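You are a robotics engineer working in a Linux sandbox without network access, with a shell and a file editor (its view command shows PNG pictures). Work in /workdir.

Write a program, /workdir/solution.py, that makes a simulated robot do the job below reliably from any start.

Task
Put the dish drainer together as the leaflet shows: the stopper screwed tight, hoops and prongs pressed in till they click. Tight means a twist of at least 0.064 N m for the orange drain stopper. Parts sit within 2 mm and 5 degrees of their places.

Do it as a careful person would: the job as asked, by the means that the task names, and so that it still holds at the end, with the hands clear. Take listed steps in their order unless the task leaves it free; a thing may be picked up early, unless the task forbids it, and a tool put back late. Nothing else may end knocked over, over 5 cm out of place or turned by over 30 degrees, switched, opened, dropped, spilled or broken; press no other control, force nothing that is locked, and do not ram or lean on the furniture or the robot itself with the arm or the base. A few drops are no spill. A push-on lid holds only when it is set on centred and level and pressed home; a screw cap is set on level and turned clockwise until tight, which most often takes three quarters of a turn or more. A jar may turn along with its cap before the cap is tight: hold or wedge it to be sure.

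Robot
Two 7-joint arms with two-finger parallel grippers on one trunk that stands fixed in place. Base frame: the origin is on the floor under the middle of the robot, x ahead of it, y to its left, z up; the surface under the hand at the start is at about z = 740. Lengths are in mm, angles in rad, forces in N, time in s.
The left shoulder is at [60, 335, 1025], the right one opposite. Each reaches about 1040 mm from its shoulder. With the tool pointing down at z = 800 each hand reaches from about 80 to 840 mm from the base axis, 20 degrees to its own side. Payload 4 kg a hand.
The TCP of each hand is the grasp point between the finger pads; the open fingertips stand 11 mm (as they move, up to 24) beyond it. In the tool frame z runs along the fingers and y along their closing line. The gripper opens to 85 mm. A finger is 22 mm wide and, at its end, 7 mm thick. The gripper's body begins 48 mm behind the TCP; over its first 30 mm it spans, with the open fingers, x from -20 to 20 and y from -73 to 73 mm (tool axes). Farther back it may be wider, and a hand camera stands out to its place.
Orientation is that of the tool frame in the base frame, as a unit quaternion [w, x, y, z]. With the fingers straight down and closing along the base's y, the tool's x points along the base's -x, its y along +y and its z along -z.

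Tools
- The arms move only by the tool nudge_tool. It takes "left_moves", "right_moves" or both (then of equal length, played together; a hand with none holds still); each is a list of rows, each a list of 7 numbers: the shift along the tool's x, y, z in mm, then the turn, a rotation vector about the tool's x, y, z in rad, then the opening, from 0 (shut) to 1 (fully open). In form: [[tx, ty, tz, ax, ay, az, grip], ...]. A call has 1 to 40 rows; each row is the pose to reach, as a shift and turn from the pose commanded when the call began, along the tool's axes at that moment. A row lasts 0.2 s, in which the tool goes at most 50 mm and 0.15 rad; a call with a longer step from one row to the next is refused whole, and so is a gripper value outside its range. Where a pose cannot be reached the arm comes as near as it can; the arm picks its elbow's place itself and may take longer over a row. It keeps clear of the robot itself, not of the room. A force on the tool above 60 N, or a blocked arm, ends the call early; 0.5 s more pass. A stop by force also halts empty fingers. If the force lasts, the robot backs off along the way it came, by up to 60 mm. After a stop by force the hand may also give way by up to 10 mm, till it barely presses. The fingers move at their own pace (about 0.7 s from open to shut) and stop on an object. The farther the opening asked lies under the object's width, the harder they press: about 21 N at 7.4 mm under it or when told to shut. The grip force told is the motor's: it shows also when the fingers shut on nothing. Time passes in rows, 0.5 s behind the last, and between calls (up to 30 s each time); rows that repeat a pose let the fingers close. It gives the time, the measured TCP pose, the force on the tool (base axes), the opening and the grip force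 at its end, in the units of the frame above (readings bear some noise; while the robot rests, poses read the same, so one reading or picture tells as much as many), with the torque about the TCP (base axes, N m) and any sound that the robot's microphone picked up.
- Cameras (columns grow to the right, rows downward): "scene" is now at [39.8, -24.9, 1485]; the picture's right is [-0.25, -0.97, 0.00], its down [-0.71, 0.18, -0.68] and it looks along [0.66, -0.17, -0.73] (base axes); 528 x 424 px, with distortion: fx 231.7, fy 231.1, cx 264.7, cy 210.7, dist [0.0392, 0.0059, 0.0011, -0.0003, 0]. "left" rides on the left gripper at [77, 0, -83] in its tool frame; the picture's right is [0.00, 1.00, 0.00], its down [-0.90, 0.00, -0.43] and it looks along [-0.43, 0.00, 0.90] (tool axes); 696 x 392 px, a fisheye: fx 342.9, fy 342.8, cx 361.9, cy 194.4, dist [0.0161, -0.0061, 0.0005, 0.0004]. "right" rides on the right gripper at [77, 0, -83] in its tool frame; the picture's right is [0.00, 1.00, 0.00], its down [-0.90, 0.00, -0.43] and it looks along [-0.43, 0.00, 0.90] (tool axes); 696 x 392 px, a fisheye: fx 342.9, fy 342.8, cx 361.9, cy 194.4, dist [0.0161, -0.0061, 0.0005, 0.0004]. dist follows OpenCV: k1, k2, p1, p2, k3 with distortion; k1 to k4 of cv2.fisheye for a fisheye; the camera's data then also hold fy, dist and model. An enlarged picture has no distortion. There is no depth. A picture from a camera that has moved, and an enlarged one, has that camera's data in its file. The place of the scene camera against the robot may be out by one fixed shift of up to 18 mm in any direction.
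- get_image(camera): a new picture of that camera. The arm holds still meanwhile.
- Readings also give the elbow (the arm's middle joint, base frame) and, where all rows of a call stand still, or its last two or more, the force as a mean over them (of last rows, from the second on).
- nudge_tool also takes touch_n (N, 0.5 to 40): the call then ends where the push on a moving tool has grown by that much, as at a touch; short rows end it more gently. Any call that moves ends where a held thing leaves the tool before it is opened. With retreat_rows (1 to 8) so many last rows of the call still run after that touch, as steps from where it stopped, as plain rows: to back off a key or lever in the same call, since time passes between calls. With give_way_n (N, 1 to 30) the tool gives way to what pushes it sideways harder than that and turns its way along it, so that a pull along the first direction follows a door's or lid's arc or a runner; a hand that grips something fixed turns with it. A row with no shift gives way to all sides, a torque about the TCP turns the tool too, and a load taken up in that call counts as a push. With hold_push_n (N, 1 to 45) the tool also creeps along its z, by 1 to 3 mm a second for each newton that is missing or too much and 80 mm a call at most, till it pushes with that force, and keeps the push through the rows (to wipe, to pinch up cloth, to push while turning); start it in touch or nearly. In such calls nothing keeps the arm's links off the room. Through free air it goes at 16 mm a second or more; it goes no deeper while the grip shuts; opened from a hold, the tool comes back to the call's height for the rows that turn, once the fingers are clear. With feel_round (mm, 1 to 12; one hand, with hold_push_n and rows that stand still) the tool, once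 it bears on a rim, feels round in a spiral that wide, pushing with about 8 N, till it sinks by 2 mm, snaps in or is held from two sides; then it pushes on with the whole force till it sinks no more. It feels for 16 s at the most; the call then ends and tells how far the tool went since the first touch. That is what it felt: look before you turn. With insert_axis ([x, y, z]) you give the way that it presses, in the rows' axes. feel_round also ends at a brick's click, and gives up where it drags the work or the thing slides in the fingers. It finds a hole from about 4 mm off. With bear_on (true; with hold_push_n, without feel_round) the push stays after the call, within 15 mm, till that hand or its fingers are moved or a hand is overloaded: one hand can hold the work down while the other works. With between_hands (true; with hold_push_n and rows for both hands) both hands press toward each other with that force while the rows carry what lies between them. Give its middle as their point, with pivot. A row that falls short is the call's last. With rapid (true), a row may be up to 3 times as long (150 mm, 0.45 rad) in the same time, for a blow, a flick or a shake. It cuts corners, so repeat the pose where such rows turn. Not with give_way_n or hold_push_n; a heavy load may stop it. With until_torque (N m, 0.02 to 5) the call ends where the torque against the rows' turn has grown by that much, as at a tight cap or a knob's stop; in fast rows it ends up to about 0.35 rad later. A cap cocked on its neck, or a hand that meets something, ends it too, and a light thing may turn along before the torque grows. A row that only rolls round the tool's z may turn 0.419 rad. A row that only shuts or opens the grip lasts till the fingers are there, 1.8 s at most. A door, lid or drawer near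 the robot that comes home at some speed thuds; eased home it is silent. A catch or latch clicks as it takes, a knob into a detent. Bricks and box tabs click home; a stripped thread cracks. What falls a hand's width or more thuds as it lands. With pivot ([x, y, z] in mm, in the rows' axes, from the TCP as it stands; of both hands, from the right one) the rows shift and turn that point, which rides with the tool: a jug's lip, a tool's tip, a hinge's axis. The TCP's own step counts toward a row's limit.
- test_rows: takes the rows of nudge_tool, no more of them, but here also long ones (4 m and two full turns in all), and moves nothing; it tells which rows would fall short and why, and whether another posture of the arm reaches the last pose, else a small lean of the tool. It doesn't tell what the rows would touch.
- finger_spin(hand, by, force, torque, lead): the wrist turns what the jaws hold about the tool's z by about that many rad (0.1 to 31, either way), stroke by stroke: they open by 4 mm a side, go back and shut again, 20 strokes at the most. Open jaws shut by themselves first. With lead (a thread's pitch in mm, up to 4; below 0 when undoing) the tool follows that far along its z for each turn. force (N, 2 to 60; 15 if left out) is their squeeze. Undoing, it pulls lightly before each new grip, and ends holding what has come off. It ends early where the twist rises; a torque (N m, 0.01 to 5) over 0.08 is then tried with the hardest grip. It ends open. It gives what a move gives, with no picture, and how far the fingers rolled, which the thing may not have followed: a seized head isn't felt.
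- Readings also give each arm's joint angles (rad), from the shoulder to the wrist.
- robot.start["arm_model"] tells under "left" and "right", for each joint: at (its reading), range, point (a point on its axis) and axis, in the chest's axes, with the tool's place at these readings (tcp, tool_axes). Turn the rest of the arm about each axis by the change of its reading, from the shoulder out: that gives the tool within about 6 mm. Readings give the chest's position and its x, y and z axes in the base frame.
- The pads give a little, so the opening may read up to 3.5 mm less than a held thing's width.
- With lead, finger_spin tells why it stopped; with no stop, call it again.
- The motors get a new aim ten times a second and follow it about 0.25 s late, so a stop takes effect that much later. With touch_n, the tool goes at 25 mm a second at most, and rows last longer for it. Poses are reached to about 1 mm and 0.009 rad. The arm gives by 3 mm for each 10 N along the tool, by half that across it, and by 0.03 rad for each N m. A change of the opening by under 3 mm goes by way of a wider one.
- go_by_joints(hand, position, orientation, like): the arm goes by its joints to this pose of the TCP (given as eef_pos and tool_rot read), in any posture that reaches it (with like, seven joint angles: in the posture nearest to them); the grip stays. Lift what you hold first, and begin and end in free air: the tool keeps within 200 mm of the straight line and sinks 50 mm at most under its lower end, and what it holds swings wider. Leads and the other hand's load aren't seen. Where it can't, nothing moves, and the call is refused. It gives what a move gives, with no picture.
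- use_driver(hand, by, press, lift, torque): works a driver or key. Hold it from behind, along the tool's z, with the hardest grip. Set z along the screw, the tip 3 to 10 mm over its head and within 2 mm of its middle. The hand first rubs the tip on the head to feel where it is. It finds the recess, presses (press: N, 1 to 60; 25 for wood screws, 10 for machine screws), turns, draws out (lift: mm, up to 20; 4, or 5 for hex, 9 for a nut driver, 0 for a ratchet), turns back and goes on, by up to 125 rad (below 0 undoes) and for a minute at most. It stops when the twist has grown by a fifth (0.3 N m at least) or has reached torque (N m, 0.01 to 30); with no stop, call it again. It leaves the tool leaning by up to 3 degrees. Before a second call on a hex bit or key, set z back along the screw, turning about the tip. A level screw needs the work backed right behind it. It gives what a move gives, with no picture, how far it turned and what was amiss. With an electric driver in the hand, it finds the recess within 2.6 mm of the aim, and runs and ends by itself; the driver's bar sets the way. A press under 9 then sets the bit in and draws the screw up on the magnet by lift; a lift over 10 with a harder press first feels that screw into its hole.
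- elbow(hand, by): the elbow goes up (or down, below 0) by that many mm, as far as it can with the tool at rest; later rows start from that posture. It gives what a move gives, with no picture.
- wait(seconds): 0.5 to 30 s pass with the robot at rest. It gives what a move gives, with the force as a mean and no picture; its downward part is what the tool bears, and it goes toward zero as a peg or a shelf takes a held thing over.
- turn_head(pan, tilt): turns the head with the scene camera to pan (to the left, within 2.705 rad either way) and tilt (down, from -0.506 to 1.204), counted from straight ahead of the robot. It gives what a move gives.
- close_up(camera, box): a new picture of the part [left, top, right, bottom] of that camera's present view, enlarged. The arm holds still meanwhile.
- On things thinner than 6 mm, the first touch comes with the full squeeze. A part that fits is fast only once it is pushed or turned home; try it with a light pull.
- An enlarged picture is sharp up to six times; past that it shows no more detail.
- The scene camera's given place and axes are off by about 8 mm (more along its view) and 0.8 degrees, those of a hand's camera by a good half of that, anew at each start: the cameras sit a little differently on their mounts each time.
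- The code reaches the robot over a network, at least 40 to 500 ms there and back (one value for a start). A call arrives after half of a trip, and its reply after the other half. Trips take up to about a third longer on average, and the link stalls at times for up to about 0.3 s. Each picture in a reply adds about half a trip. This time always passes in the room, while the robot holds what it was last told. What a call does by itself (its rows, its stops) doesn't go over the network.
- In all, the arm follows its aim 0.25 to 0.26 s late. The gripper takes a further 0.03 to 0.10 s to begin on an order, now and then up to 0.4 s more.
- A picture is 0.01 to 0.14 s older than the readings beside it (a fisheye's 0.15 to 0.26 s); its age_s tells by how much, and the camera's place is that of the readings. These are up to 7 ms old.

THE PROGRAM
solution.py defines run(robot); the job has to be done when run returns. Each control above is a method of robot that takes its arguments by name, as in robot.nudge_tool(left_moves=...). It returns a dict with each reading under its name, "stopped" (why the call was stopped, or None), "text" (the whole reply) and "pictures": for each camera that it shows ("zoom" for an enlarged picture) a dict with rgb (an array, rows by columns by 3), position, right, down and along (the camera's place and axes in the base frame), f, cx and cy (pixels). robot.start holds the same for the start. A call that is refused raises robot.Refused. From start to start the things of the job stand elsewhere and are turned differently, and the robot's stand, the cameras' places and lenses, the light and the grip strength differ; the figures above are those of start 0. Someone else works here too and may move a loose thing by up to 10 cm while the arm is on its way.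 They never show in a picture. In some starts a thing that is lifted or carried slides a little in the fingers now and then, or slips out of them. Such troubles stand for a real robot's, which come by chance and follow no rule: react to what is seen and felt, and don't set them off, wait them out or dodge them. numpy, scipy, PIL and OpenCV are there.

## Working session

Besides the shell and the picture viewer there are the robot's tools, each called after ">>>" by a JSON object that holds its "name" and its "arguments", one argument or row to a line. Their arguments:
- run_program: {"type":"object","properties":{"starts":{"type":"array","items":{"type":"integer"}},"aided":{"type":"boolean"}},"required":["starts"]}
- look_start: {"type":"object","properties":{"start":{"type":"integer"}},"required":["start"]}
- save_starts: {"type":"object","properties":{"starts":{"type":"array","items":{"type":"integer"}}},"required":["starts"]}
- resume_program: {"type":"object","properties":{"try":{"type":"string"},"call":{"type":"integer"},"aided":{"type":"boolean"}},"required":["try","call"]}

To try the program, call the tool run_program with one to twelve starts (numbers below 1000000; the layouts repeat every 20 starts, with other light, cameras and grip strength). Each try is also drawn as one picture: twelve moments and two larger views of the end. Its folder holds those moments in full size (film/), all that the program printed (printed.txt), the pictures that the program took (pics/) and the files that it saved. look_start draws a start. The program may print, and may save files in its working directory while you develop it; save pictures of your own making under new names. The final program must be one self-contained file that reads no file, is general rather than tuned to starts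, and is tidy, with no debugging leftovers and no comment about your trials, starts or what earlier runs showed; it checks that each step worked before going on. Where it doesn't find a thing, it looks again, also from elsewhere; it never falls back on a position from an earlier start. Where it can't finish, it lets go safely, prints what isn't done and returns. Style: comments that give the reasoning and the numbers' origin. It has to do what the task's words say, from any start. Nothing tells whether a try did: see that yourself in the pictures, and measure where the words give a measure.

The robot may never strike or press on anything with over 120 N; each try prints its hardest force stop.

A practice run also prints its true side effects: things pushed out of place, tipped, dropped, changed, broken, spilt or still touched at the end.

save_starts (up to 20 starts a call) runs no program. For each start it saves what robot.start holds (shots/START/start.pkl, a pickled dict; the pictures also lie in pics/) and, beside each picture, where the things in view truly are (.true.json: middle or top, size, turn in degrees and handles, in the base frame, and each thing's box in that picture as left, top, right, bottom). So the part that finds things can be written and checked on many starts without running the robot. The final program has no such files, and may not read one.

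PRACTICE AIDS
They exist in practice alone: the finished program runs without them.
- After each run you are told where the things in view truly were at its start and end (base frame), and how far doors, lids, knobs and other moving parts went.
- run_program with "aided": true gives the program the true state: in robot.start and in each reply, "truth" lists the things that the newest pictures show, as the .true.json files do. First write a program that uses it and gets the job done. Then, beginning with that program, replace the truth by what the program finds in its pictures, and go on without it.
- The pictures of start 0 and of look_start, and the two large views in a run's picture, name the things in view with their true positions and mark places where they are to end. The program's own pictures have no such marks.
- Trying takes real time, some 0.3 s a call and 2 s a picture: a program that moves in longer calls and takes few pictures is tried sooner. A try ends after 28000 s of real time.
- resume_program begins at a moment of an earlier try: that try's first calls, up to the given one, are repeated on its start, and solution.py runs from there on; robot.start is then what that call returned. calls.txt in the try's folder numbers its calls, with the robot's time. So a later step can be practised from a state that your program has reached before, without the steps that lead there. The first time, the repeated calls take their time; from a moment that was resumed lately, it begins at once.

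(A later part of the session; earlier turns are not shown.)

>>> {"name": "run_program", "arguments": {
  "starts": [66,67,69,70,81,82,83,84,85,86,87,88],
  "aided": true
}}

```text
start 66: the program ran to its end; ended at 1455 s after 685 calls; force stops 0; side effects: none; picture: runs/020_start66/film.png
truly, at the start (base frame, mm): teal drainer base middle [527.0, -223.0, 751.0], turned 18.0 degrees; white cutlery holder middle [509.0, -598.0, 785.0], turned 147.0 degrees; orange cutlery divider middle [387.0, -523.0, 793.0], turned -93.0 degrees; white plate hoop middle [471.0, 184.0, 791.0], turned -85.0 degrees; white plate hoop middle [475.0, 142.0, 791.0], turned -85.0 degrees; white plate hoop middle [478.0, 100.0, 791.0], turned -85.0 degrees; white plate hoop middle [481.0, 58.0, 791.0], turned -85.0 degrees; white plate hoop middle [485.0, 16.0, 791.0], turned -85.0 degrees; white plate hoop middle [488.0, -26.0, 791.0], turned -85.0 degrees; orange glass prong middle [378.0, 161.0, 797.0], turned 95.0 degrees; orange glass prong middle [382.0, 101.0, 797.0], turned 95.0 degrees; orange glass prong middle [387.0, 42.0, 797.0], turned 95.0 degrees; orange glass prong middle [392.0, -18.0, 797.0], turned 95.0 degrees; orange drain stopper middle [512.0, -429.0, 754.0], turned -120.0 degrees; hoop board middle [445.0, 76.0, 750.0], turned -85.0 degrees; dish drainer leaflet middle [834.0, -238.0, 873.0], turned -89.0 degrees
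truly, at the end (base frame, mm): teal drainer base middle [562.0, -207.0, 751.0], turned 14.0 degrees; white cutlery holder middle [509.0, -598.0, 785.0], turned 147.0 degrees; orange cutlery divider middle [387.0, -523.0, 793.0], turned -93.0 degrees; white plate hoop middle [471.0, 184.0, 791.0], turned -85.0 degrees; white plate hoop middle [475.0, 142.0, 791.0], turned -85.0 degrees; white plate hoop middle [478.0, 100.0, 791.0], turned -85.0 degrees; white plate hoop middle [481.0, 58.0, 791.0], turned -85.0 degrees; white plate hoop middle [485.0, 16.0, 791.0], turned -85.0 degrees; white plate hoop middle [488.0, -26.0, 791.0], turned -85.0 degrees; orange glass prong middle [378.0, 161.0, 797.0], turned 95.0 degrees; orange glass prong middle [382.0, 101.0, 797.0], turned 95.0 degrees; orange glass prong middle [387.0, 42.0, 797.0], turned 95.0 degrees; orange glass prong middle [557.0, -124.0, 752.0], turned -78.0 degrees; orange drain stopper middle [512.0, -429.0, 754.0], turned -120.0 degrees; dish drainer leaflet middle [835.0, -238.0, 873.0], turned -89.0 degrees; hoop board middle [445.0, 76.0, 750.0], turned -85.0 degrees
[86 132s] Looking again: the prong has left the fingers.
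[196 381s] Looking again: no prong is seen where it can be gripped.
[354 726s] Looking again: the fingers met something over the prong.
[523 1109s] Looking again: no prong is seen where it can be gripped.
[684 1449s] Looking again: no prong is seen where it can be gripped.
[685 1455s] Not done: prong, hoop, stopper, prong, prong, prong, hoop, hoop, hoop, hoop, hoop, holder, divider.

start 67: the program ran to its end; ended at 643 s after 370 calls; force stops 0; side effects: none; picture: runs/020_start67/film.png
truly, at the start (base frame, mm): teal drainer base middle [495.0, -193.0, 751.0], turned 179.0 degrees; white cutlery holder middle [581.0, -476.0, 776.0], turned -161.0 degrees; orange cutlery divider middle [380.0, -430.0, 793.0], turned -93.0 degrees; white plate hoop middle [471.0, 280.0, 791.0], turned -88.0 degrees; white plate hoop middle [473.0, 238.0, 791.0], turned -88.0 degrees; white plate hoop middle [474.0, 196.0, 791.0], turned -88.0 degrees; white plate hoop middle [476.0, 154.0, 791.0], turned -88.0 degrees; white plate hoop middle [477.0, 112.0, 791.0], turned -88.0 degrees; white plate hoop middle [479.0, 70.0, 791.0], turned -88.0 degrees; orange glass prong middle [377.0, 261.0, 797.0], turned 92.0 degrees; orange glass prong middle [379.0, 201.0, 797.0], turned 92.0 degrees; orange glass prong middle [381.0, 141.0, 797.0], turned 92.0 degrees; orange glass prong middle [383.0, 81.0, 797.0], turned 92.0 degrees; orange drain stopper middle [516.0, -416.0, 763.0], turned 82.0 degrees; hoop board middle [440.0, 173.0, 750.0], turned -88.0 degrees; dish drainer leaflet middle [808.0, -52.0, 873.0], turned -94.0 degrees
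truly, at the end (base frame, mm): teal drainer base middle [495.0, -193.0, 751.0], turned 179.0 degrees; white cutlery holder middle [581.0, -476.0, 776.0], turned -161.0 degrees; orange cutlery divider middle [380.0, -430.0, 793.0], turned -93.0 degrees; white plate hoop middle [471.0, 279.0, 791.0], turned -88.0 degrees; white plate hoop middle [472.0, 237.0, 791.0], turned -88.0 degrees; white plate hoop middle [474.0, 196.0, 791.0], turned -88.0 degrees; white plate hoop middle [475.0, 154.0, 791.0], turned -88.0 degrees; white plate hoop middle [476.0, 112.0, 791.0], turned -88.0 degrees; white plate hoop middle [620.0, -160.0, 787.0], turned -1.0 degrees; orange glass prong middle [377.0, 261.0, 797.0], turned 92.0 degrees; orange glass prong middle [379.0, 201.0, 797.0], turned 92.0 degrees; orange glass prong middle [380.0, 141.0, 797.0], turned 92.0 degrees; orange glass prong middle [604.0, -260.0, 793.0], turned 99.0 degrees; orange drain stopper middle [516.0, -416.0, 763.0], turned 82.0 degrees; dish drainer leaflet middle [808.0, -52.0, 873.0], turned -94.0 degrees; fittings board middle [438.0, -468.0, 754.0], turned -93.0 degrees
[85 154s] Looking again: the hoop has left the fingers.
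[234 409s] Looking again: the prong has left the fingers.
[370 643s] Not done: stopper, prong, prong, prong, hoop, hoop, hoop, hoop, hoop, holder, divider.

start 69: the program ran to its end; ended at 1746 s after 937 calls; force stops 0; side effects: none; picture: runs/020_start69/film.png
truly, at the start (base frame, mm): teal drainer base middle [511.0, -303.0, 751.0], turned -92.0 degrees; white cutlery holder middle [317.0, -536.0, 776.0], turned 88.0 degrees; orange cutlery divider middle [418.0, -571.0, 793.0], turned -90.0 degrees; white plate hoop middle [510.0, 116.0, 791.0], turned -96.0 degrees; white plate hoop middle [506.0, 74.0, 791.0], turned -96.0 degrees; white plate hoop middle [501.0, 32.0, 791.0], turned -96.0 degrees; white plate hoop middle [496.0, -9.0, 791.0], turned -96.0 degrees; white plate hoop middle [492.0, -51.0, 791.0], turned -96.0 degrees; white plate hoop middle [487.0, -93.0, 791.0], turned -96.0 degrees; orange glass prong middle [414.0, 111.0, 797.0], turned 84.0 degrees; orange glass prong middle [408.0, 52.0, 797.0], turned 84.0 degrees; orange glass prong middle [401.0, -8.0, 797.0], turned 84.0 degrees; orange glass prong middle [395.0, -68.0, 797.0], turned 84.0 degrees; orange drain stopper middle [340.0, -686.0, 754.0], turned -127.0 degrees; hoop board middle [464.0, 15.0, 750.0], turned -96.0 degrees; dish drainer leaflet middle [799.0, -296.0, 873.0], turned -78.0 degrees
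truly, at the end (base frame, mm): teal drainer base middle [511.0, -303.0, 751.0], turned -92.0 degrees; white cutlery holder middle [472.0, -410.0, 781.0], turned -92.0 degrees; orange cutlery divider middle [679.0, -499.0, 741.0], turned 1.0 degrees; white plate hoop middle [510.0, 116.0, 791.0], turned -96.0 degrees; white plate hoop middle [506.0, 74.0, 791.0], turned -96.0 degrees; white plate hoop middle [501.0, 32.0, 791.0], turned -96.0 degrees; white plate hoop middle [496.0, -9.0, 791.0], turned -96.0 degrees; white plate hoop middle [492.0, -51.0, 791.0], turned -96.0 degrees; white plate hoop middle [487.0, -93.0, 791.0], turned -96.0 degrees; orange glass prong middle [414.0, 111.0, 797.0], turned 84.0 degrees; orange glass prong middle [408.0, 52.0, 797.0], turned 84.0 degrees; orange glass prong middle [401.0, -8.0, 797.0], turned 84.0 degrees; orange glass prong middle [395.0, -68.0, 797.0], turned 84.0 degrees; orange drain stopper middle [340.0, -686.0, 754.0], turned -127.0 degrees; fittings board middle [477.0, -606.0, 754.0], turned -90.0 degrees; dish drainer leaflet middle [805.0, -292.0, 873.0], turned -76.0 degrees
[154 276s] Looking again: the divider has left the fingers.
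[241 439s] Looking again: the fingers did not close on the divider.
[351 659s] Looking again: the fingers did not close on the divider.
[498 936s] Looking again: the fingers met something over the divider.
[641 1197s] Looking again: a move was stopped: stopped in row 2 (right hand): the force on the tool changed by as much as was asked; the commanded pose now lies on the row's line, as far along as the tool got.
[788 1468s] Looking again: the fingers did not close on the divider.
[937 1746s] Looking again: the fingers did not close on the divider.
Traceback (most recent call last):
  File "solution.py", line 2182, in run
    try: _run(_Proxy(robot))
         ~~~~^^^^^^^^^^^^^^^
  File "solution.py", line 2075, in run
    stage()
    ~~~~~^^
  File "solution.py", line 2067, in work
    if not self.install():
           ~~~~~~~~~~~~^^
  File "solution.py", line 2232, in <lambda>
    Job.install = lambda self: len(self.scene.fitted) < LAST and _install(self)
                                                                 ~~~~~~~~^^^^^^
  File "solution.py", line 2160, in g
    log('==', n, self.step.model.name if len(self.scene.fitted) < 13 else ''); return f(self, *a, **k)
                                                                                      ~^^^^^^^^^^^^^^^
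  File "solution.py", line 2033, in install
    self.look_again(attempt)
    ~~~~~~~~~~~~~~~^^^^^^^^^
  File "solution.py", line 2261, in _la
    if _STATE['t'] > _TMAX: raise KeyError('time')
                            ^^^^^^^^^^^^^^^^^^^^^^
KeyError: 'time'

start 70: the program ran to its end; ended at 1643 s after 775 calls; force stops 0; side effects: drainer hoop is still touched; drainer hoop is still touched; picture: runs/020_start70/film.png
truly, at the start (base frame, mm): teal drainer base middle [497.0, -270.0, 751.0], turned 169.0 degrees; white cutlery holder middle [512.0, -580.0, 782.0], turned -160.0 degrees; orange cutlery divider middle [325.0, -529.0, 793.0], turned -80.0 degrees; white plate hoop middle [429.0, 172.0, 791.0], turned -81.0 degrees; white plate hoop middle [435.0, 131.0, 791.0], turned -81.0 degrees; white plate hoop middle [442.0, 89.0, 791.0], turned -81.0 degrees; white plate hoop middle [449.0, 48.0, 791.0], turned -81.0 degrees; white plate hoop middle [455.0, 6.0, 791.0], turned -81.0 degrees; white plate hoop middle [462.0, -35.0, 791.0], turned -81.0 degrees; orange glass prong middle [337.0, 143.0, 797.0], turned 99.0 degrees; orange glass prong middle [347.0, 83.0, 797.0], turned 99.0 degrees; orange glass prong middle [356.0, 24.0, 797.0], turned 99.0 degrees; orange glass prong middle [366.0, -35.0, 797.0], turned 99.0 degrees; orange drain stopper middle [469.0, -488.0, 763.0], turned 155.0 degrees; dish drainer leaflet middle [780.0, -250.0, 873.0], turned -90.0 degrees; hoop board middle [411.0, 63.0, 750.0], turned -81.0 degrees
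truly, at the end (base frame, mm): teal drainer base middle [493.0, -280.0, 751.0], turned 168.0 degrees; white cutlery holder middle [512.0, -580.0, 782.0], turned -160.0 degrees; orange cutlery divider middle [325.0, -529.0, 793.0], turned -80.0 degrees; white plate hoop middle [425.0, 174.0, 791.0], turned -81.0 degrees; white plate hoop middle [432.0, 132.0, 791.0], turned -81.0 degrees; white plate hoop middle [582.0, -178.0, 757.0], turned -62.0 degrees; white plate hoop middle [597.0, -267.0, 787.0], turned 168.0 degrees; white plate hoop middle [623.0, -272.0, 787.0], turned -12.0 degrees; white plate hoop middle [569.0, -244.0, 787.0], turned 170.0 degrees; orange glass prong middle [334.0, 144.0, 797.0], turned 99.0 degrees; orange glass prong middle [344.0, 84.0, 797.0], turned 99.0 degrees; orange glass prong middle [354.0, 25.0, 797.0], turned 99.0 degrees; orange glass prong middle [363.0, -34.0, 797.0], turned 99.0 degrees; orange drain stopper middle [469.0, -488.0, 763.0], turned 155.0 degrees; dish drainer leaflet middle [782.0, -250.0, 873.0], turned -90.0 degrees; hoop board middle [408.0, 64.0, 750.0], turned -81.0 degrees
[82 183s] Looking again: the hoop has left the fingers.
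[184 387s] Looking again: the hoop has left the fingers.
[305 644s] Looking again: the hoop has left the fingers.
[504 1050s] Looking again: the hoop has left the fingers.
[588 1219s] Looking again: no hoop is seen where it can be gripped.
[775 1642s] Looking again: the hoop does not go home.
Traceback (most recent call last):
  File "solution.py", line 2182, in run
    try: _run(_Proxy(robot))
         ~~~~^^^^^^^^^^^^^^^
  File "solution.py", line 2075, in run
    stage()
    ~~~~~^^
  File "solution.py", line 2067, in work
    if not self.install():
           ~~~~~~~~~~~~^^
  File "solution.py", line 2232, in <lambda>
    Job.install = lambda self: len(self.scene.fitted) < LAST and _install(self)
                                                                 ~~~~~~~~^^^^^^
  File "solution.py", line 2160, in g
    log('==', n, self.step.model.name if len(self.scene.fitted) < 13 else ''); return f(self, *a, **k)
                                                                                      ~^^^^^^^^^^^^^^^
  File "solution.py", line 2033, in install
    self.look_again(attempt)
    ~~~~~~~~~~~~~~~^^^^^^^^^
  File "solution.py", line 2261, in _la
    if _STATE['t'] > _TMAX: raise KeyError('time')
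                            ^^^^^^^^^^^^^^^^^^^^^^
KeyError: 'time'

start 81: the program ran to its end; ended at 827 s after 409 calls; force stops 0; side effects: none; picture: runs/020_start81/film.png
truly, at the start (base frame, mm): teal drainer base middle [587.0, -243.0, 751.0], turned 83.0 degrees; white cutlery holder middle [368.0, -366.0, 776.0], turned -65.0 degrees; orange cutlery divider middle [429.0, -488.0, 793.0], turned -91.0 degrees; white plate hoop middle [544.0, 236.0, 791.0], turned -86.0 degrees; white plate hoop middle [547.0, 195.0, 791.0], turned -86.0 degrees; white plate hoop middle [550.0, 153.0, 791.0], turned -86.0 degrees; white plate hoop middle [553.0, 111.0, 791.0], turned -86.0 degrees; white plate hoop middle [556.0, 69.0, 791.0], turned -86.0 degrees; white plate hoop middle [559.0, 27.0, 791.0], turned -86.0 degrees; orange glass prong middle [451.0, 215.0, 797.0], turned 94.0 degrees; orange glass prong middle [455.0, 155.0, 797.0], turned 94.0 degrees; orange glass prong middle [459.0, 95.0, 797.0], turned 94.0 degrees; orange glass prong middle [463.0, 35.0, 797.0], turned 94.0 degrees; orange drain stopper middle [618.0, -460.0, 754.0], turned 31.0 degrees; dish cloth middle [466.0, 444.0, 740.0], its own corners [[338.0, 574.0, 741.0], [334.0, 325.0, 741.0], [587.0, 318.0, 741.0], [591.0, 568.0, 741.0]], 100% lying open; hoop board middle [517.0, 129.0, 750.0], turned -86.0 degrees
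truly, at the end (base frame, mm): teal drainer base middle [587.0, -242.0, 751.0], turned 83.0 degrees; white cutlery holder middle [368.0, -366.0, 776.0], turned -65.0 degrees; orange cutlery divider middle [428.0, -487.0, 793.0], turned -91.0 degrees; white plate hoop middle [544.0, 236.0, 791.0], turned -86.0 degrees; white plate hoop middle [547.0, 194.0, 791.0], turned -86.0 degrees; white plate hoop middle [550.0, 152.0, 791.0], turned -86.0 degrees; white plate hoop middle [553.0, 110.0, 791.0], turned -86.0 degrees; white plate hoop middle [556.0, 68.0, 791.0], turned -86.0 degrees; white plate hoop middle [606.0, -370.0, 787.0], turned 83.0 degrees; orange glass prong middle [451.0, 214.0, 797.0], turned 94.0 degrees; orange glass prong middle [455.0, 154.0, 797.0], turned 94.0 degrees; orange glass prong middle [459.0, 94.0, 797.0], turned 94.0 degrees; orange glass prong middle [508.0, -344.0, 793.0], turned 87.0 degrees; orange drain stopper middle [642.0, -452.0, 753.0], turned 29.0 degrees; dish drainer leaflet middle [857.0, -287.0, 873.0], turned -85.0 degrees; fittings board middle [487.0, -523.0, 754.0], turned -91.0 degrees
[80 125s] Looking again: the prong has left the fingers.
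[250 487s] Looking again: the hoop has left the fingers.
[409 827s] Not done: stopper, prong, prong, prong, hoop, hoop, hoop, hoop, hoop, holder, divider.

start 82: the program ran to its end; ended at 872 s after 430 calls; force stops 0; side effects: none; picture: runs/020_start82/film.png
truly, at the start (base frame, mm): teal drainer base middle [514.0, -224.0, 751.0], turned 145.0 degrees; white cutlery holder middle [478.0, -560.0, 785.0], turned 80.0 degrees; orange cutlery divider middle [431.0, -472.0, 793.0], turned -96.0 degrees; white plate hoop middle [550.0, 214.0, 791.0], turned -86.0 degrees; white plate hoop middle [553.0, 172.0, 791.0], turned -86.0 degrees; white plate hoop middle [556.0, 131.0, 791.0], turned -86.0 degrees; white plate hoop middle [559.0, 89.0, 791.0], turned -86.0 degrees; white plate hoop middle [562.0, 47.0, 791.0], turned -86.0 degrees; white plate hoop middle [565.0, 5.0, 791.0], turned -86.0 degrees; orange glass prong middle [456.0, 193.0, 797.0], turned 94.0 degrees; orange glass prong middle [460.0, 133.0, 797.0], turned 94.0 degrees; orange glass prong middle [465.0, 73.0, 797.0], turned 94.0 degrees; orange glass prong middle [469.0, 13.0, 797.0], turned 94.0 degrees; orange drain stopper middle [635.0, -513.0, 754.0], turned 32.0 degrees; hoop board middle [522.0, 107.0, 750.0], turned -86.0 degrees; dish cloth middle [466.0, 444.0, 740.0], its own corners [[338.0, 574.0, 741.0], [334.0, 325.0, 741.0], [587.0, 318.0, 741.0], [591.0, 568.0, 741.0]], 100% lying open
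truly, at the end (base frame, mm): teal drainer base middle [520.0, -226.0, 751.0], turned 145.0 degrees; white cutlery holder middle [478.0, -560.0, 785.0], turned 80.0 degrees; orange cutlery divider middle [431.0, -472.0, 793.0], turned -96.0 degrees; white plate hoop middle [550.0, 214.0, 791.0], turned -86.0 degrees; white plate hoop middle [553.0, 173.0, 791.0], turned -86.0 degrees; white plate hoop middle [556.0, 131.0, 791.0], turned -86.0 degrees; white plate hoop middle [559.0, 89.0, 791.0], turned -86.0 degrees; white plate hoop middle [562.0, 47.0, 791.0], turned -86.0 degrees; white plate hoop middle [642.0, -269.0, 787.0], turned 145.0 degrees; orange glass prong middle [456.0, 193.0, 797.0], turned 94.0 degrees; orange glass prong middle [461.0, 133.0, 797.0], turned 94.0 degrees; orange glass prong middle [465.0, 73.0, 797.0], turned 94.0 degrees; orange glass prong middle [574.0, -343.0, 793.0], turned -150.0 degrees; orange drain stopper middle [635.0, -513.0, 754.0], turned 32.0 degrees; fittings board middle [487.0, -513.0, 754.0], turned -96.0 degrees; dish drainer leaflet middle [850.0, -224.0, 873.0], turned -100.0 degrees
[88 142s] Looking again: the hoop has left the fingers.
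[266 524s] Looking again: the prong has left the fingers.
[430 872s] Not done: stopper, prong, prong, prong, hoop, hoop, hoop, hoop, hoop, holder, divider.

start 83: the program ran to its end; ended at 742 s after 384 calls; force stops 0; side effects: none; picture: runs/020_start83/film.png
truly, at the start (base frame, mm): teal drainer base middle [391.0, -167.0, 751.0], turned 86.0 degrees; white cutlery holder middle [517.0, -391.0, 785.0], turned 72.0 degrees; orange cutlery divider middle [379.0, -424.0, 793.0], turned -88.0 degrees; white plate hoop middle [447.0, 266.0, 791.0], turned -76.0 degrees; white plate hoop middle [456.0, 226.0, 791.0], turned -76.0 degrees; white plate hoop middle [466.0, 185.0, 791.0], turned -76.0 degrees; white plate hoop middle [476.0, 144.0, 791.0], turned -76.0 degrees; white plate hoop middle [486.0, 103.0, 791.0], turned -76.0 degrees; white plate hoop middle [496.0, 62.0, 791.0], turned -76.0 degrees; orange glass prong middle [358.0, 230.0, 797.0], turned 104.0 degrees; orange glass prong middle [372.0, 171.0, 797.0], turned 104.0 degrees; orange glass prong middle [386.0, 113.0, 797.0], turned 104.0 degrees; orange glass prong middle [400.0, 55.0, 797.0], turned 104.0 degrees; orange drain stopper middle [411.0, -423.0, 763.0], turned 82.0 degrees; dish cloth middle [416.0, 494.0, 740.0], its own corners [[288.0, 624.0, 741.0], [284.0, 375.0, 741.0], [537.0, 368.0, 741.0], [541.0, 618.0, 741.0]], 100% lying open; hoop board middle [437.0, 156.0, 750.0], turned -76.0 degrees
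truly, at the end (base frame, mm): teal drainer base middle [391.0, -169.0, 751.0], turned 86.0 degrees; white cutlery holder middle [433.0, -64.0, 781.0], turned 86.0 degrees; orange cutlery divider middle [433.0, -65.0, 792.0], turned -93.0 degrees; white plate hoop middle [447.0, 266.0, 791.0], turned -76.0 degrees; white plate hoop middle [456.0, 226.0, 791.0], turned -76.0 degrees; white plate hoop middle [466.0, 185.0, 791.0], turned -76.0 degrees; white plate hoop middle [476.0, 144.0, 791.0], turned -76.0 degrees; white plate hoop middle [486.0, 103.0, 791.0], turned -76.0 degrees; white plate hoop middle [496.0, 62.0, 791.0], turned -76.0 degrees; orange glass prong middle [358.0, 230.0, 797.0], turned 104.0 degrees; orange glass prong middle [372.0, 171.0, 797.0], turned 104.0 degrees; orange glass prong middle [386.0, 113.0, 797.0], turned 104.0 degrees; orange glass prong middle [400.0, 55.0, 797.0], turned 104.0 degrees; orange drain stopper middle [412.0, -424.0, 763.0], turned 83.0 degrees; hoop board middle [437.0, 156.0, 750.0], turned -76.0 degrees; dish cloth middle [416.0, 494.0, 740.0], its own corners [[288.0, 624.0, 741.0], [284.0, 375.0, 741.0], [537.0, 368.0, 741.0], [541.0, 618.0, 741.0]], 100% lying open
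[93 199s] Looking again: the holder has left the fingers.
[232 457s] Looking again: the divider has left the fingers.
[384 742s] Not done: stopper, prong, prong, prong, prong, hoop, hoop, hoop, hoop, hoop, hoop.

start 84: the program did not end by itself; ended at 99 s after 65 calls; force stops 0; side effects: none; picture: runs/020_start84/film.png
truly, at the start (base frame, mm): teal drainer base middle [672.0, -226.0, 751.0], turned 89.0 degrees; white cutlery holder middle [731.0, -507.0, 785.0], turned 15.0 degrees; orange cutlery divider middle [670.0, -484.0, 793.0], turned -85.0 degrees; white plate hoop middle [731.0, 214.0, 791.0], turned -81.0 degrees; white plate hoop middle [737.0, 172.0, 791.0], turned -81.0 degrees; white plate hoop middle [744.0, 131.0, 791.0], turned -81.0 degrees; white plate hoop middle [750.0, 89.0, 791.0], turned -81.0 degrees; white plate hoop middle [757.0, 48.0, 791.0], turned -81.0 degrees; white plate hoop middle [763.0, 6.0, 791.0], turned -81.0 degrees; orange glass prong middle [639.0, 184.0, 797.0], turned 99.0 degrees; orange glass prong middle [649.0, 125.0, 797.0], turned 99.0 degrees; orange glass prong middle [658.0, 66.0, 797.0], turned 99.0 degrees; orange glass prong middle [667.0, 6.0, 797.0], turned 99.0 degrees; orange drain stopper middle [596.0, -476.0, 754.0], turned -75.0 degrees; hoop board middle [712.0, 105.0, 750.0], turned -81.0 degrees; fittings board middle [733.0, -514.0, 754.0], turned -85.0 degrees
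truly, at the end (base frame, mm): teal drainer base middle [672.0, -226.0, 751.0], turned 89.0 degrees; white cutlery holder middle [731.0, -507.0, 785.0], turned 15.0 degrees; orange cutlery divider middle [670.0, -484.0, 793.0], turned -85.0 degrees; white plate hoop middle [731.0, 214.0, 791.0], turned -81.0 degrees; white plate hoop middle [737.0, 172.0, 791.0], turned -81.0 degrees; white plate hoop middle [744.0, 131.0, 791.0], turned -81.0 degrees; white plate hoop middle [750.0, 89.0, 791.0], turned -81.0 degrees; white plate hoop middle [757.0, 48.0, 791.0], turned -81.0 degrees; white plate hoop middle [763.0, 6.0, 791.0], turned -81.0 degrees; orange glass prong middle [639.0, 184.0, 797.0], turned 99.0 degrees; orange glass prong middle [649.0, 125.0, 797.0], turned 99.0 degrees; orange glass prong middle [658.0, 66.0, 797.0], turned 99.0 degrees; orange glass prong middle [667.0, 6.0, 797.0], turned 99.0 degrees; orange drain stopper middle [596.0, -476.0, 754.0], turned -75.0 degrees; hoop board middle [712.0, 105.0, 750.0], turned -81.0 degrees

start 85: the program ran to its end; ended at 1504 s after 859 calls; force stops 0; side effects: none; picture: runs/020_start85/film.png
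truly, at the start (base frame, mm): teal drainer base middle [409.0, -186.0, 751.0], turned 179.0 degrees; white cutlery holder middle [408.0, -478.0, 785.0], turned -128.0 degrees; orange cutlery divider middle [333.0, -387.0, 793.0], turned -98.0 degrees; white plate hoop middle [427.0, 263.0, 791.0], turned -83.0 degrees; white plate hoop middle [431.0, 221.0, 791.0], turned -83.0 degrees; white plate hoop middle [436.0, 180.0, 791.0], turned -83.0 degrees; white plate hoop middle [441.0, 138.0, 791.0], turned -83.0 degrees; white plate hoop middle [446.0, 96.0, 791.0], turned -83.0 degrees; white plate hoop middle [451.0, 54.0, 791.0], turned -83.0 degrees; orange glass prong middle [334.0, 237.0, 797.0], turned 97.0 degrees; orange glass prong middle [341.0, 178.0, 797.0], turned 97.0 degrees; orange glass prong middle [348.0, 118.0, 797.0], turned 97.0 degrees; orange glass prong middle [354.0, 59.0, 797.0], turned 97.0 degrees; orange drain stopper middle [386.0, -327.0, 753.0], turned -15.0 degrees; hoop board middle [404.0, 155.0, 750.0], turned -83.0 degrees; dish drainer leaflet middle [783.0, -235.0, 873.0], turned -96.0 degrees
truly, at the end (base frame, mm): teal drainer base middle [409.0, -186.0, 751.0], turned 179.0 degrees; white cutlery holder middle [302.0, -147.0, 781.0], turned 179.0 degrees; orange cutlery divider middle [326.0, -746.0, 741.0], turned -14.0 degrees; white plate hoop middle [427.0, 263.0, 791.0], turned -83.0 degrees; white plate hoop middle [431.0, 221.0, 791.0], turned -83.0 degrees; white plate hoop middle [436.0, 180.0, 791.0], turned -83.0 degrees; white plate hoop middle [441.0, 138.0, 791.0], turned -83.0 degrees; white plate hoop middle [446.0, 96.0, 791.0], turned -83.0 degrees; white plate hoop middle [451.0, 54.0, 791.0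], turned -83.0 degrees; orange glass prong middle [334.0, 237.0, 797.0], turned 97.0 degrees; orange glass prong middle [341.0, 178.0, 797.0], turned 97.0 degrees; orange glass prong middle [348.0, 118.0, 797.0], turned 97.0 degrees; orange glass prong middle [354.0, 59.0, 797.0], turned 97.0 degrees; orange drain stopper middle [386.0, -327.0, 753.0], turned -15.0 degrees; fittings board middle [388.0, -430.0, 754.0], turned -98.0 degrees; dish cloth middle [366.0, 494.0, 740.0], its own corners [[239.0, 624.0, 741.0], [234.0, 375.0, 741.0], [487.0, 368.0, 741.0], [491.0, 617.0, 741.0]], 100% lying open
[152 284s] Looking again: the divider has left the fingers.
[256 481s] Looking again: the divider has left the fingers.
[408 733s] Looking again: the fingers did not close on the divider.
[557 994s] Looking again: the divider has left the fingers.
[708 1247s] Looking again: the fingers did not close on the divider.
[859 1504s] Looking again: the fingers did not close on the divider.
Traceback (most recent call last):
  File "solution.py", line 2182, in run
    try: _run(_Proxy(robot))
         ~~~~^^^^^^^^^^^^^^^
  File "solution.py", line 2075, in run
    stage()
    ~~~~~^^
  File "solution.py", line 2067, in work
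    if not self.install():
           ~~~~~~~~~~~~^^
  File "solution.py", line 2232, in <lambda>
    Job.install = lambda self: len(self.scene.fitted) < LAST and _install(self)
                                                                 ~~~~~~~~^^^^^^
  File "solution.py", line 2160, in g
    log('==', n, self.step.model.name if len(self.scene.fitted) < 13 else ''); return f(self, *a, **k)
                                                                                      ~^^^^^^^^^^^^^^^
  File "solution.py", line 2033, in install
    self.look_again(attempt)
    ~~~~~~~~~~~~~~~^^^^^^^^^
  File "solution.py", line 2261, in _la
    if _STATE['t'] > _TMAX: raise KeyError('time')
                            ^^^^^^^^^^^^^^^^^^^^^^
KeyError: 'time'

start 86: the program did not end by itself; ended at 115 s after 73 calls; force stops 0; side effects: none; picture: runs/020_start86/film.png
truly, at the start (base frame, mm): teal drainer base middle [527.0, -223.0, 751.0], turned 18.0 degrees; white cutlery holder middle [508.0, -598.0, 785.0], turned 147.0 degrees; orange cutlery divider middle [386.0, -524.0, 793.0], turned -93.0 degrees; white plate hoop middle [471.0, 183.0, 791.0], turned -85.0 degrees; white plate hoop middle [475.0, 142.0, 791.0], turned -85.0 degrees; white plate hoop middle [478.0, 100.0, 791.0], turned -85.0 degrees; white plate hoop middle [481.0, 58.0, 791.0], turned -85.0 degrees; white plate hoop middle [485.0, 16.0, 791.0], turned -85.0 degrees; white plate hoop middle [488.0, -26.0, 791.0], turned -85.0 degrees; orange glass prong middle [378.0, 161.0, 797.0], turned 95.0 degrees; orange glass prong middle [382.0, 101.0, 797.0], turned 95.0 degrees; orange glass prong middle [387.0, 41.0, 797.0], turned 95.0 degrees; orange glass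 prong middle [392.0, -18.0, 797.0], turned 95.0 degrees; orange drain stopper middle [512.0, -429.0, 754.0], turned -120.0 degrees; hoop board middle [445.0, 76.0, 750.0], turned -85.0 degrees; dish cloth middle [416.0, 394.0, 740.0], its own corners [[289.0, 524.0, 741.0], [284.0, 275.0, 741.0], [537.0, 268.0, 741.0], [541.0, 517.0, 741.0]], 100% lying open
truly, at the end (base frame, mm): teal drainer base middle [527.0, -223.0, 751.0], turned 18.0 degrees; white cutlery holder middle [508.0, -598.0, 785.0], turned 147.0 degrees; orange cutlery divider middle [386.0, -524.0, 793.0], turned -93.0 degrees; white plate hoop middle [471.0, 183.0, 791.0], turned -85.0 degrees; white plate hoop middle [475.0, 142.0, 791.0], turned -85.0 degrees; white plate hoop middle [478.0, 100.0, 791.0], turned -85.0 degrees; white plate hoop middle [481.0, 58.0, 791.0], turned -85.0 degrees; white plate hoop middle [485.0, 16.0, 791.0], turned -85.0 degrees; white plate hoop middle [488.0, -26.0, 791.0], turned -85.0 degrees; orange glass prong middle [378.0, 161.0, 797.0], turned 95.0 degrees; orange glass prong middle [382.0, 101.0, 797.0], turned 95.0 degrees; orange glass prong middle [387.0, 41.0, 797.0], turned 95.0 degrees; orange glass prong middle [392.0, -18.0, 797.0], turned 95.0 degrees; orange drain stopper middle [512.0, -429.0, 754.0], turned -120.0 degrees; hoop board middle [445.0, 76.0, 750.0], turned -85.0 degrees; dish cloth middle [416.0, 394.0, 740.0], its own corners [[289.0, 524.0, 741.0], [284.0, 275.0, 741.0], [537.0, 268.0, 741.0], [541.0, 517.0, 741.0]], 100% lying open

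start 87: the program ran to its end; ended at 1067 s after 563 calls; force stops 0; side effects: none; picture: runs/020_start87/film.png
truly, at the start (base frame, mm): teal drainer base middle [495.0, -194.0, 751.0], turned 179.0 degrees; white cutlery holder middle [580.0, -476.0, 776.0], turned -161.0 degrees; orange cutlery divider middle [380.0, -430.0, 793.0], turned -93.0 degrees; white plate hoop middle [471.0, 279.0, 791.0], turned -88.0 degrees; white plate hoop middle [473.0, 237.0, 791.0], turned -88.0 degrees; white plate hoop middle [474.0, 196.0, 791.0], turned -88.0 degrees; white plate hoop middle [476.0, 154.0, 791.0], turned -88.0 degrees; white plate hoop middle [477.0, 112.0, 791.0], turned -88.0 degrees; white plate hoop middle [479.0, 70.0, 791.0], turned -88.0 degrees; orange glass prong middle [377.0, 261.0, 797.0], turned 92.0 degrees; orange glass prong middle [379.0, 201.0, 797.0], turned 92.0 degrees; orange glass prong middle [381.0, 141.0, 797.0], turned 92.0 degrees; orange glass prong middle [383.0, 81.0, 797.0], turned 92.0 degrees; orange drain stopper middle [516.0, -416.0, 763.0], turned 82.0 degrees; dish cloth middle [416.0, 494.0, 740.0], its own corners [[289.0, 624.0, 741.0], [284.0, 375.0, 741.0], [537.0, 368.0, 741.0], [541.0, 617.0, 741.0]], 100% lying open; orange t-shirt middle [711.0, 479.0, 775.0], its own corners (two of the hem, then the upper outer ends) [[683.0, 445.0, 746.0], [694.0, 503.0, 745.0], [679.0, 565.0, 745.0], [748.0, 431.0, 745.0]], the middle of its top edge [727.0, 535.0, 766.0], 20% lying open
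truly, at the end (base frame, mm): teal drainer base middle [496.0, -193.0, 751.0], turned 179.0 degrees; white cutlery holder middle [580.0, -476.0, 776.0], turned -161.0 degrees; orange cutlery divider middle [380.0, -430.0, 793.0], turned -93.0 degrees; white plate hoop middle [471.0, 279.0, 791.0], turned -88.0 degrees; white plate hoop middle [473.0, 237.0, 791.0], turned -88.0 degrees; white plate hoop middle [474.0, 196.0, 791.0], turned -88.0 degrees; white plate hoop middle [476.0, 154.0, 791.0], turned -88.0 degrees; white plate hoop middle [477.0, 112.0, 791.0], turned -88.0 degrees; white plate hoop middle [479.0, 70.0, 791.0], turned -88.0 degrees; orange glass prong middle [377.0, 261.0, 797.0], turned 92.0 degrees; orange glass prong middle [379.0, 201.0, 797.0], turned 92.0 degrees; orange glass prong middle [381.0, 141.0, 797.0], turned 92.0 degrees; orange glass prong middle [383.0, 81.0, 797.0], turned 92.0 degrees; orange drain stopper middle [597.0, -365.0, 753.0], turned 0.0 degrees; fittings board middle [438.0, -468.0, 754.0], turned -93.0 degrees; dish cloth middle [416.0, 494.0, 740.0], its own corners [[289.0, 624.0, 741.0], [284.0, 375.0, 741.0], [537.0, 368.0, 741.0], [541.0, 617.0, 741.0]], 100% lying open
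[100 181s] Looking again: the stopper has left the fingers.
[563 1067s] Not done: stopper, holder, prong, prong, prong, prong, hoop, hoop, hoop, hoop, hoop, hoop, divider.

start 88: the program ran to its end; ended at 1130 s after 700 calls; force stops 0; side effects: none; picture: runs/020_start88/film.png
truly, at the start (base frame, mm): teal drainer base middle [475.0, -277.0, 751.0], turned -19.0 degrees; white cutlery holder middle [519.0, -607.0, 782.0], turned 81.0 degrees; orange cutlery divider middle [330.0, -538.0, 793.0], turned -83.0 degrees; white plate hoop middle [441.0, 187.0, 791.0], turned -94.0 degrees; white plate hoop middle [438.0, 145.0, 791.0], turned -94.0 degrees; white plate hoop middle [436.0, 104.0, 791.0], turned -94.0 degrees; white plate hoop middle [433.0, 62.0, 791.0], turned -94.0 degrees; white plate hoop middle [430.0, 20.0, 791.0], turned -94.0 degrees; white plate hoop middle [428.0, -22.0, 791.0], turned -94.0 degrees; orange glass prong middle [345.0, 178.0, 797.0], turned 86.0 degrees; orange glass prong middle [341.0, 119.0, 797.0], turned 86.0 degrees; orange glass prong middle [338.0, 59.0, 797.0], turned 86.0 degrees; orange glass prong middle [334.0, -1.0, 797.0], turned 86.0 degrees; orange drain stopper middle [251.0, -444.0, 754.0], turned 14.0 degrees; hoop board middle [399.0, 85.0, 750.0], turned -94.0 degrees; orange t-shirt middle [661.0, 379.0, 775.0], its own corners (two of the hem, then the upper outer ends) [[633.0, 345.0, 746.0], [644.0, 403.0, 745.0], [629.0, 465.0, 745.0], [698.0, 331.0, 745.0]], the middle of its top edge [677.0, 436.0, 766.0], 20% lying open
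truly, at the end (base frame, mm): teal drainer base middle [458.0, -287.0, 751.0], turned -16.0 degrees; white cutlery holder middle [519.0, -607.0, 782.0], turned 81.0 degrees; white plate hoop middle [441.0, 187.0, 791.0], turned -94.0 degrees; white plate hoop middle [438.0, 145.0, 791.0], turned -94.0 degrees; white plate hoop middle [435.0, 103.0, 791.0], turned -94.0 degrees; white plate hoop middle [574.0, -133.0, 745.0], turned 136.0 degrees; white plate hoop middle [430.0, 19.0, 791.0], turned -94.0 degrees; white plate hoop middle [328.0, -286.0, 787.0], turned 164.0 degrees; orange glass prong middle [583.0, -256.0, 793.0], turned 72.0 degrees; orange glass prong middle [512.0, -236.0, 793.0], turned -78.0 degrees; orange glass prong middle [441.0, -215.0, 793.0], turned 87.0 degrees; orange glass prong middle [370.0, -194.0, 793.0], turned 72.0 degrees; orange drain stopper middle [486.0, -343.0, 760.0], turned 24.0 degrees; dish drainer leaflet middle [781.0, -279.0, 873.0], turned -88.0 degrees; hoop board middle [399.0, 85.0, 750.0], turned -94.0 degrees; dish cloth middle [366.0, 394.0, 740.0], its own corners [[238.0, 524.0, 741.0], [234.0, 275.0, 741.0], [487.0, 268.0, 741.0], [491.0, 518.0, 741.0]], 100% lying open
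[171 353s] Looking again: the prong is not where it was.
[288 532s] Looking again: the base is not where it was.
[393 690s] Looking again: the hoop does not go home.
[414 719s] Looking again: the hoop does not go home.
[443 758s] Looking again: the hoop does not go home.
[460 782s] Looking again: the hoop does not go home.
[486 815s] Looking again: the hoop does not go home.
[507 844s] Looking again: the hoop does not go home.
[524 868s] Looking again: the hoop does not go home.
[542 895s] Looking again: the hoop does not go home.
[559 920s] Looking again: the hoop does not go home.
[576 945s] Looking again: the hoop does not go home.
[593 971s] Looking again: the hoop does not go home.
[614 999s] Looking again: the hoop does not go home.
[638 1031s] Looking again: the hoop does not go home.
[656 1057s] Looking again: the hoop does not go home.
[674 1084s] Looking again: the hoop does not go home.
[691 1109s] Looking again: the hoop does not go home.
[700 1130s] Not done: hoop, hoop, hoop, hoop, hoop, holder, divider.
```

```bash
cd /workdir; for s in 84 86; do tail -4 runs/020_start$s/log.txt | cut -c1-250; tail -5 runs/020_start$s/printed.txt; tail -3 runs/020_start$s/calls.txt; ls runs/020_start$s; done; free -m
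```

```text
[  65   98.8]       [744.0, 130.4, 789.9] tilt 0.0 yaw 8.9 
[  65   98.8]       [737.8, 171.9, 789.9] tilt 0.0 yaw 8.6 
[  65   98.8]       [763.6, 6.6, 790.1] tilt 0.0 yaw 8.8 
[  65   98.8]       [731.3, 213.1, 790.0] tilt 0.0 yaw 8.1 
63 97.7 s nudge_tool
64 98.8 s wait
65 98.9 s get_image
calls.txt
film
film.png
log.txt
pics
printed.txt
solution.py
[  73  114.9]       [479.5, 58.1, 790.2] tilt 0.0 yaw 4.3 
[  73  114.9]       [475.6, 100.3, 790.4] tilt 0.0 yaw 4.6 
[  73  114.9]       [483.2, 16.3, 790.3] tilt 0.0 yaw 4.7 
[  73  114.9]       [486.4, -25.9, 790.4] tilt 0.0 yaw 3.6 
71 113.7 s nudge_tool
72 114.9 s wait
73 115.0 s get_image
calls.txt
film
film.png
log.txt
pics
printed.txt
solution.py
               total        used        free      shared  buff/cache   available
Mem:            3984         378        3495          13         349        3606
Swap:              0           0           0
```

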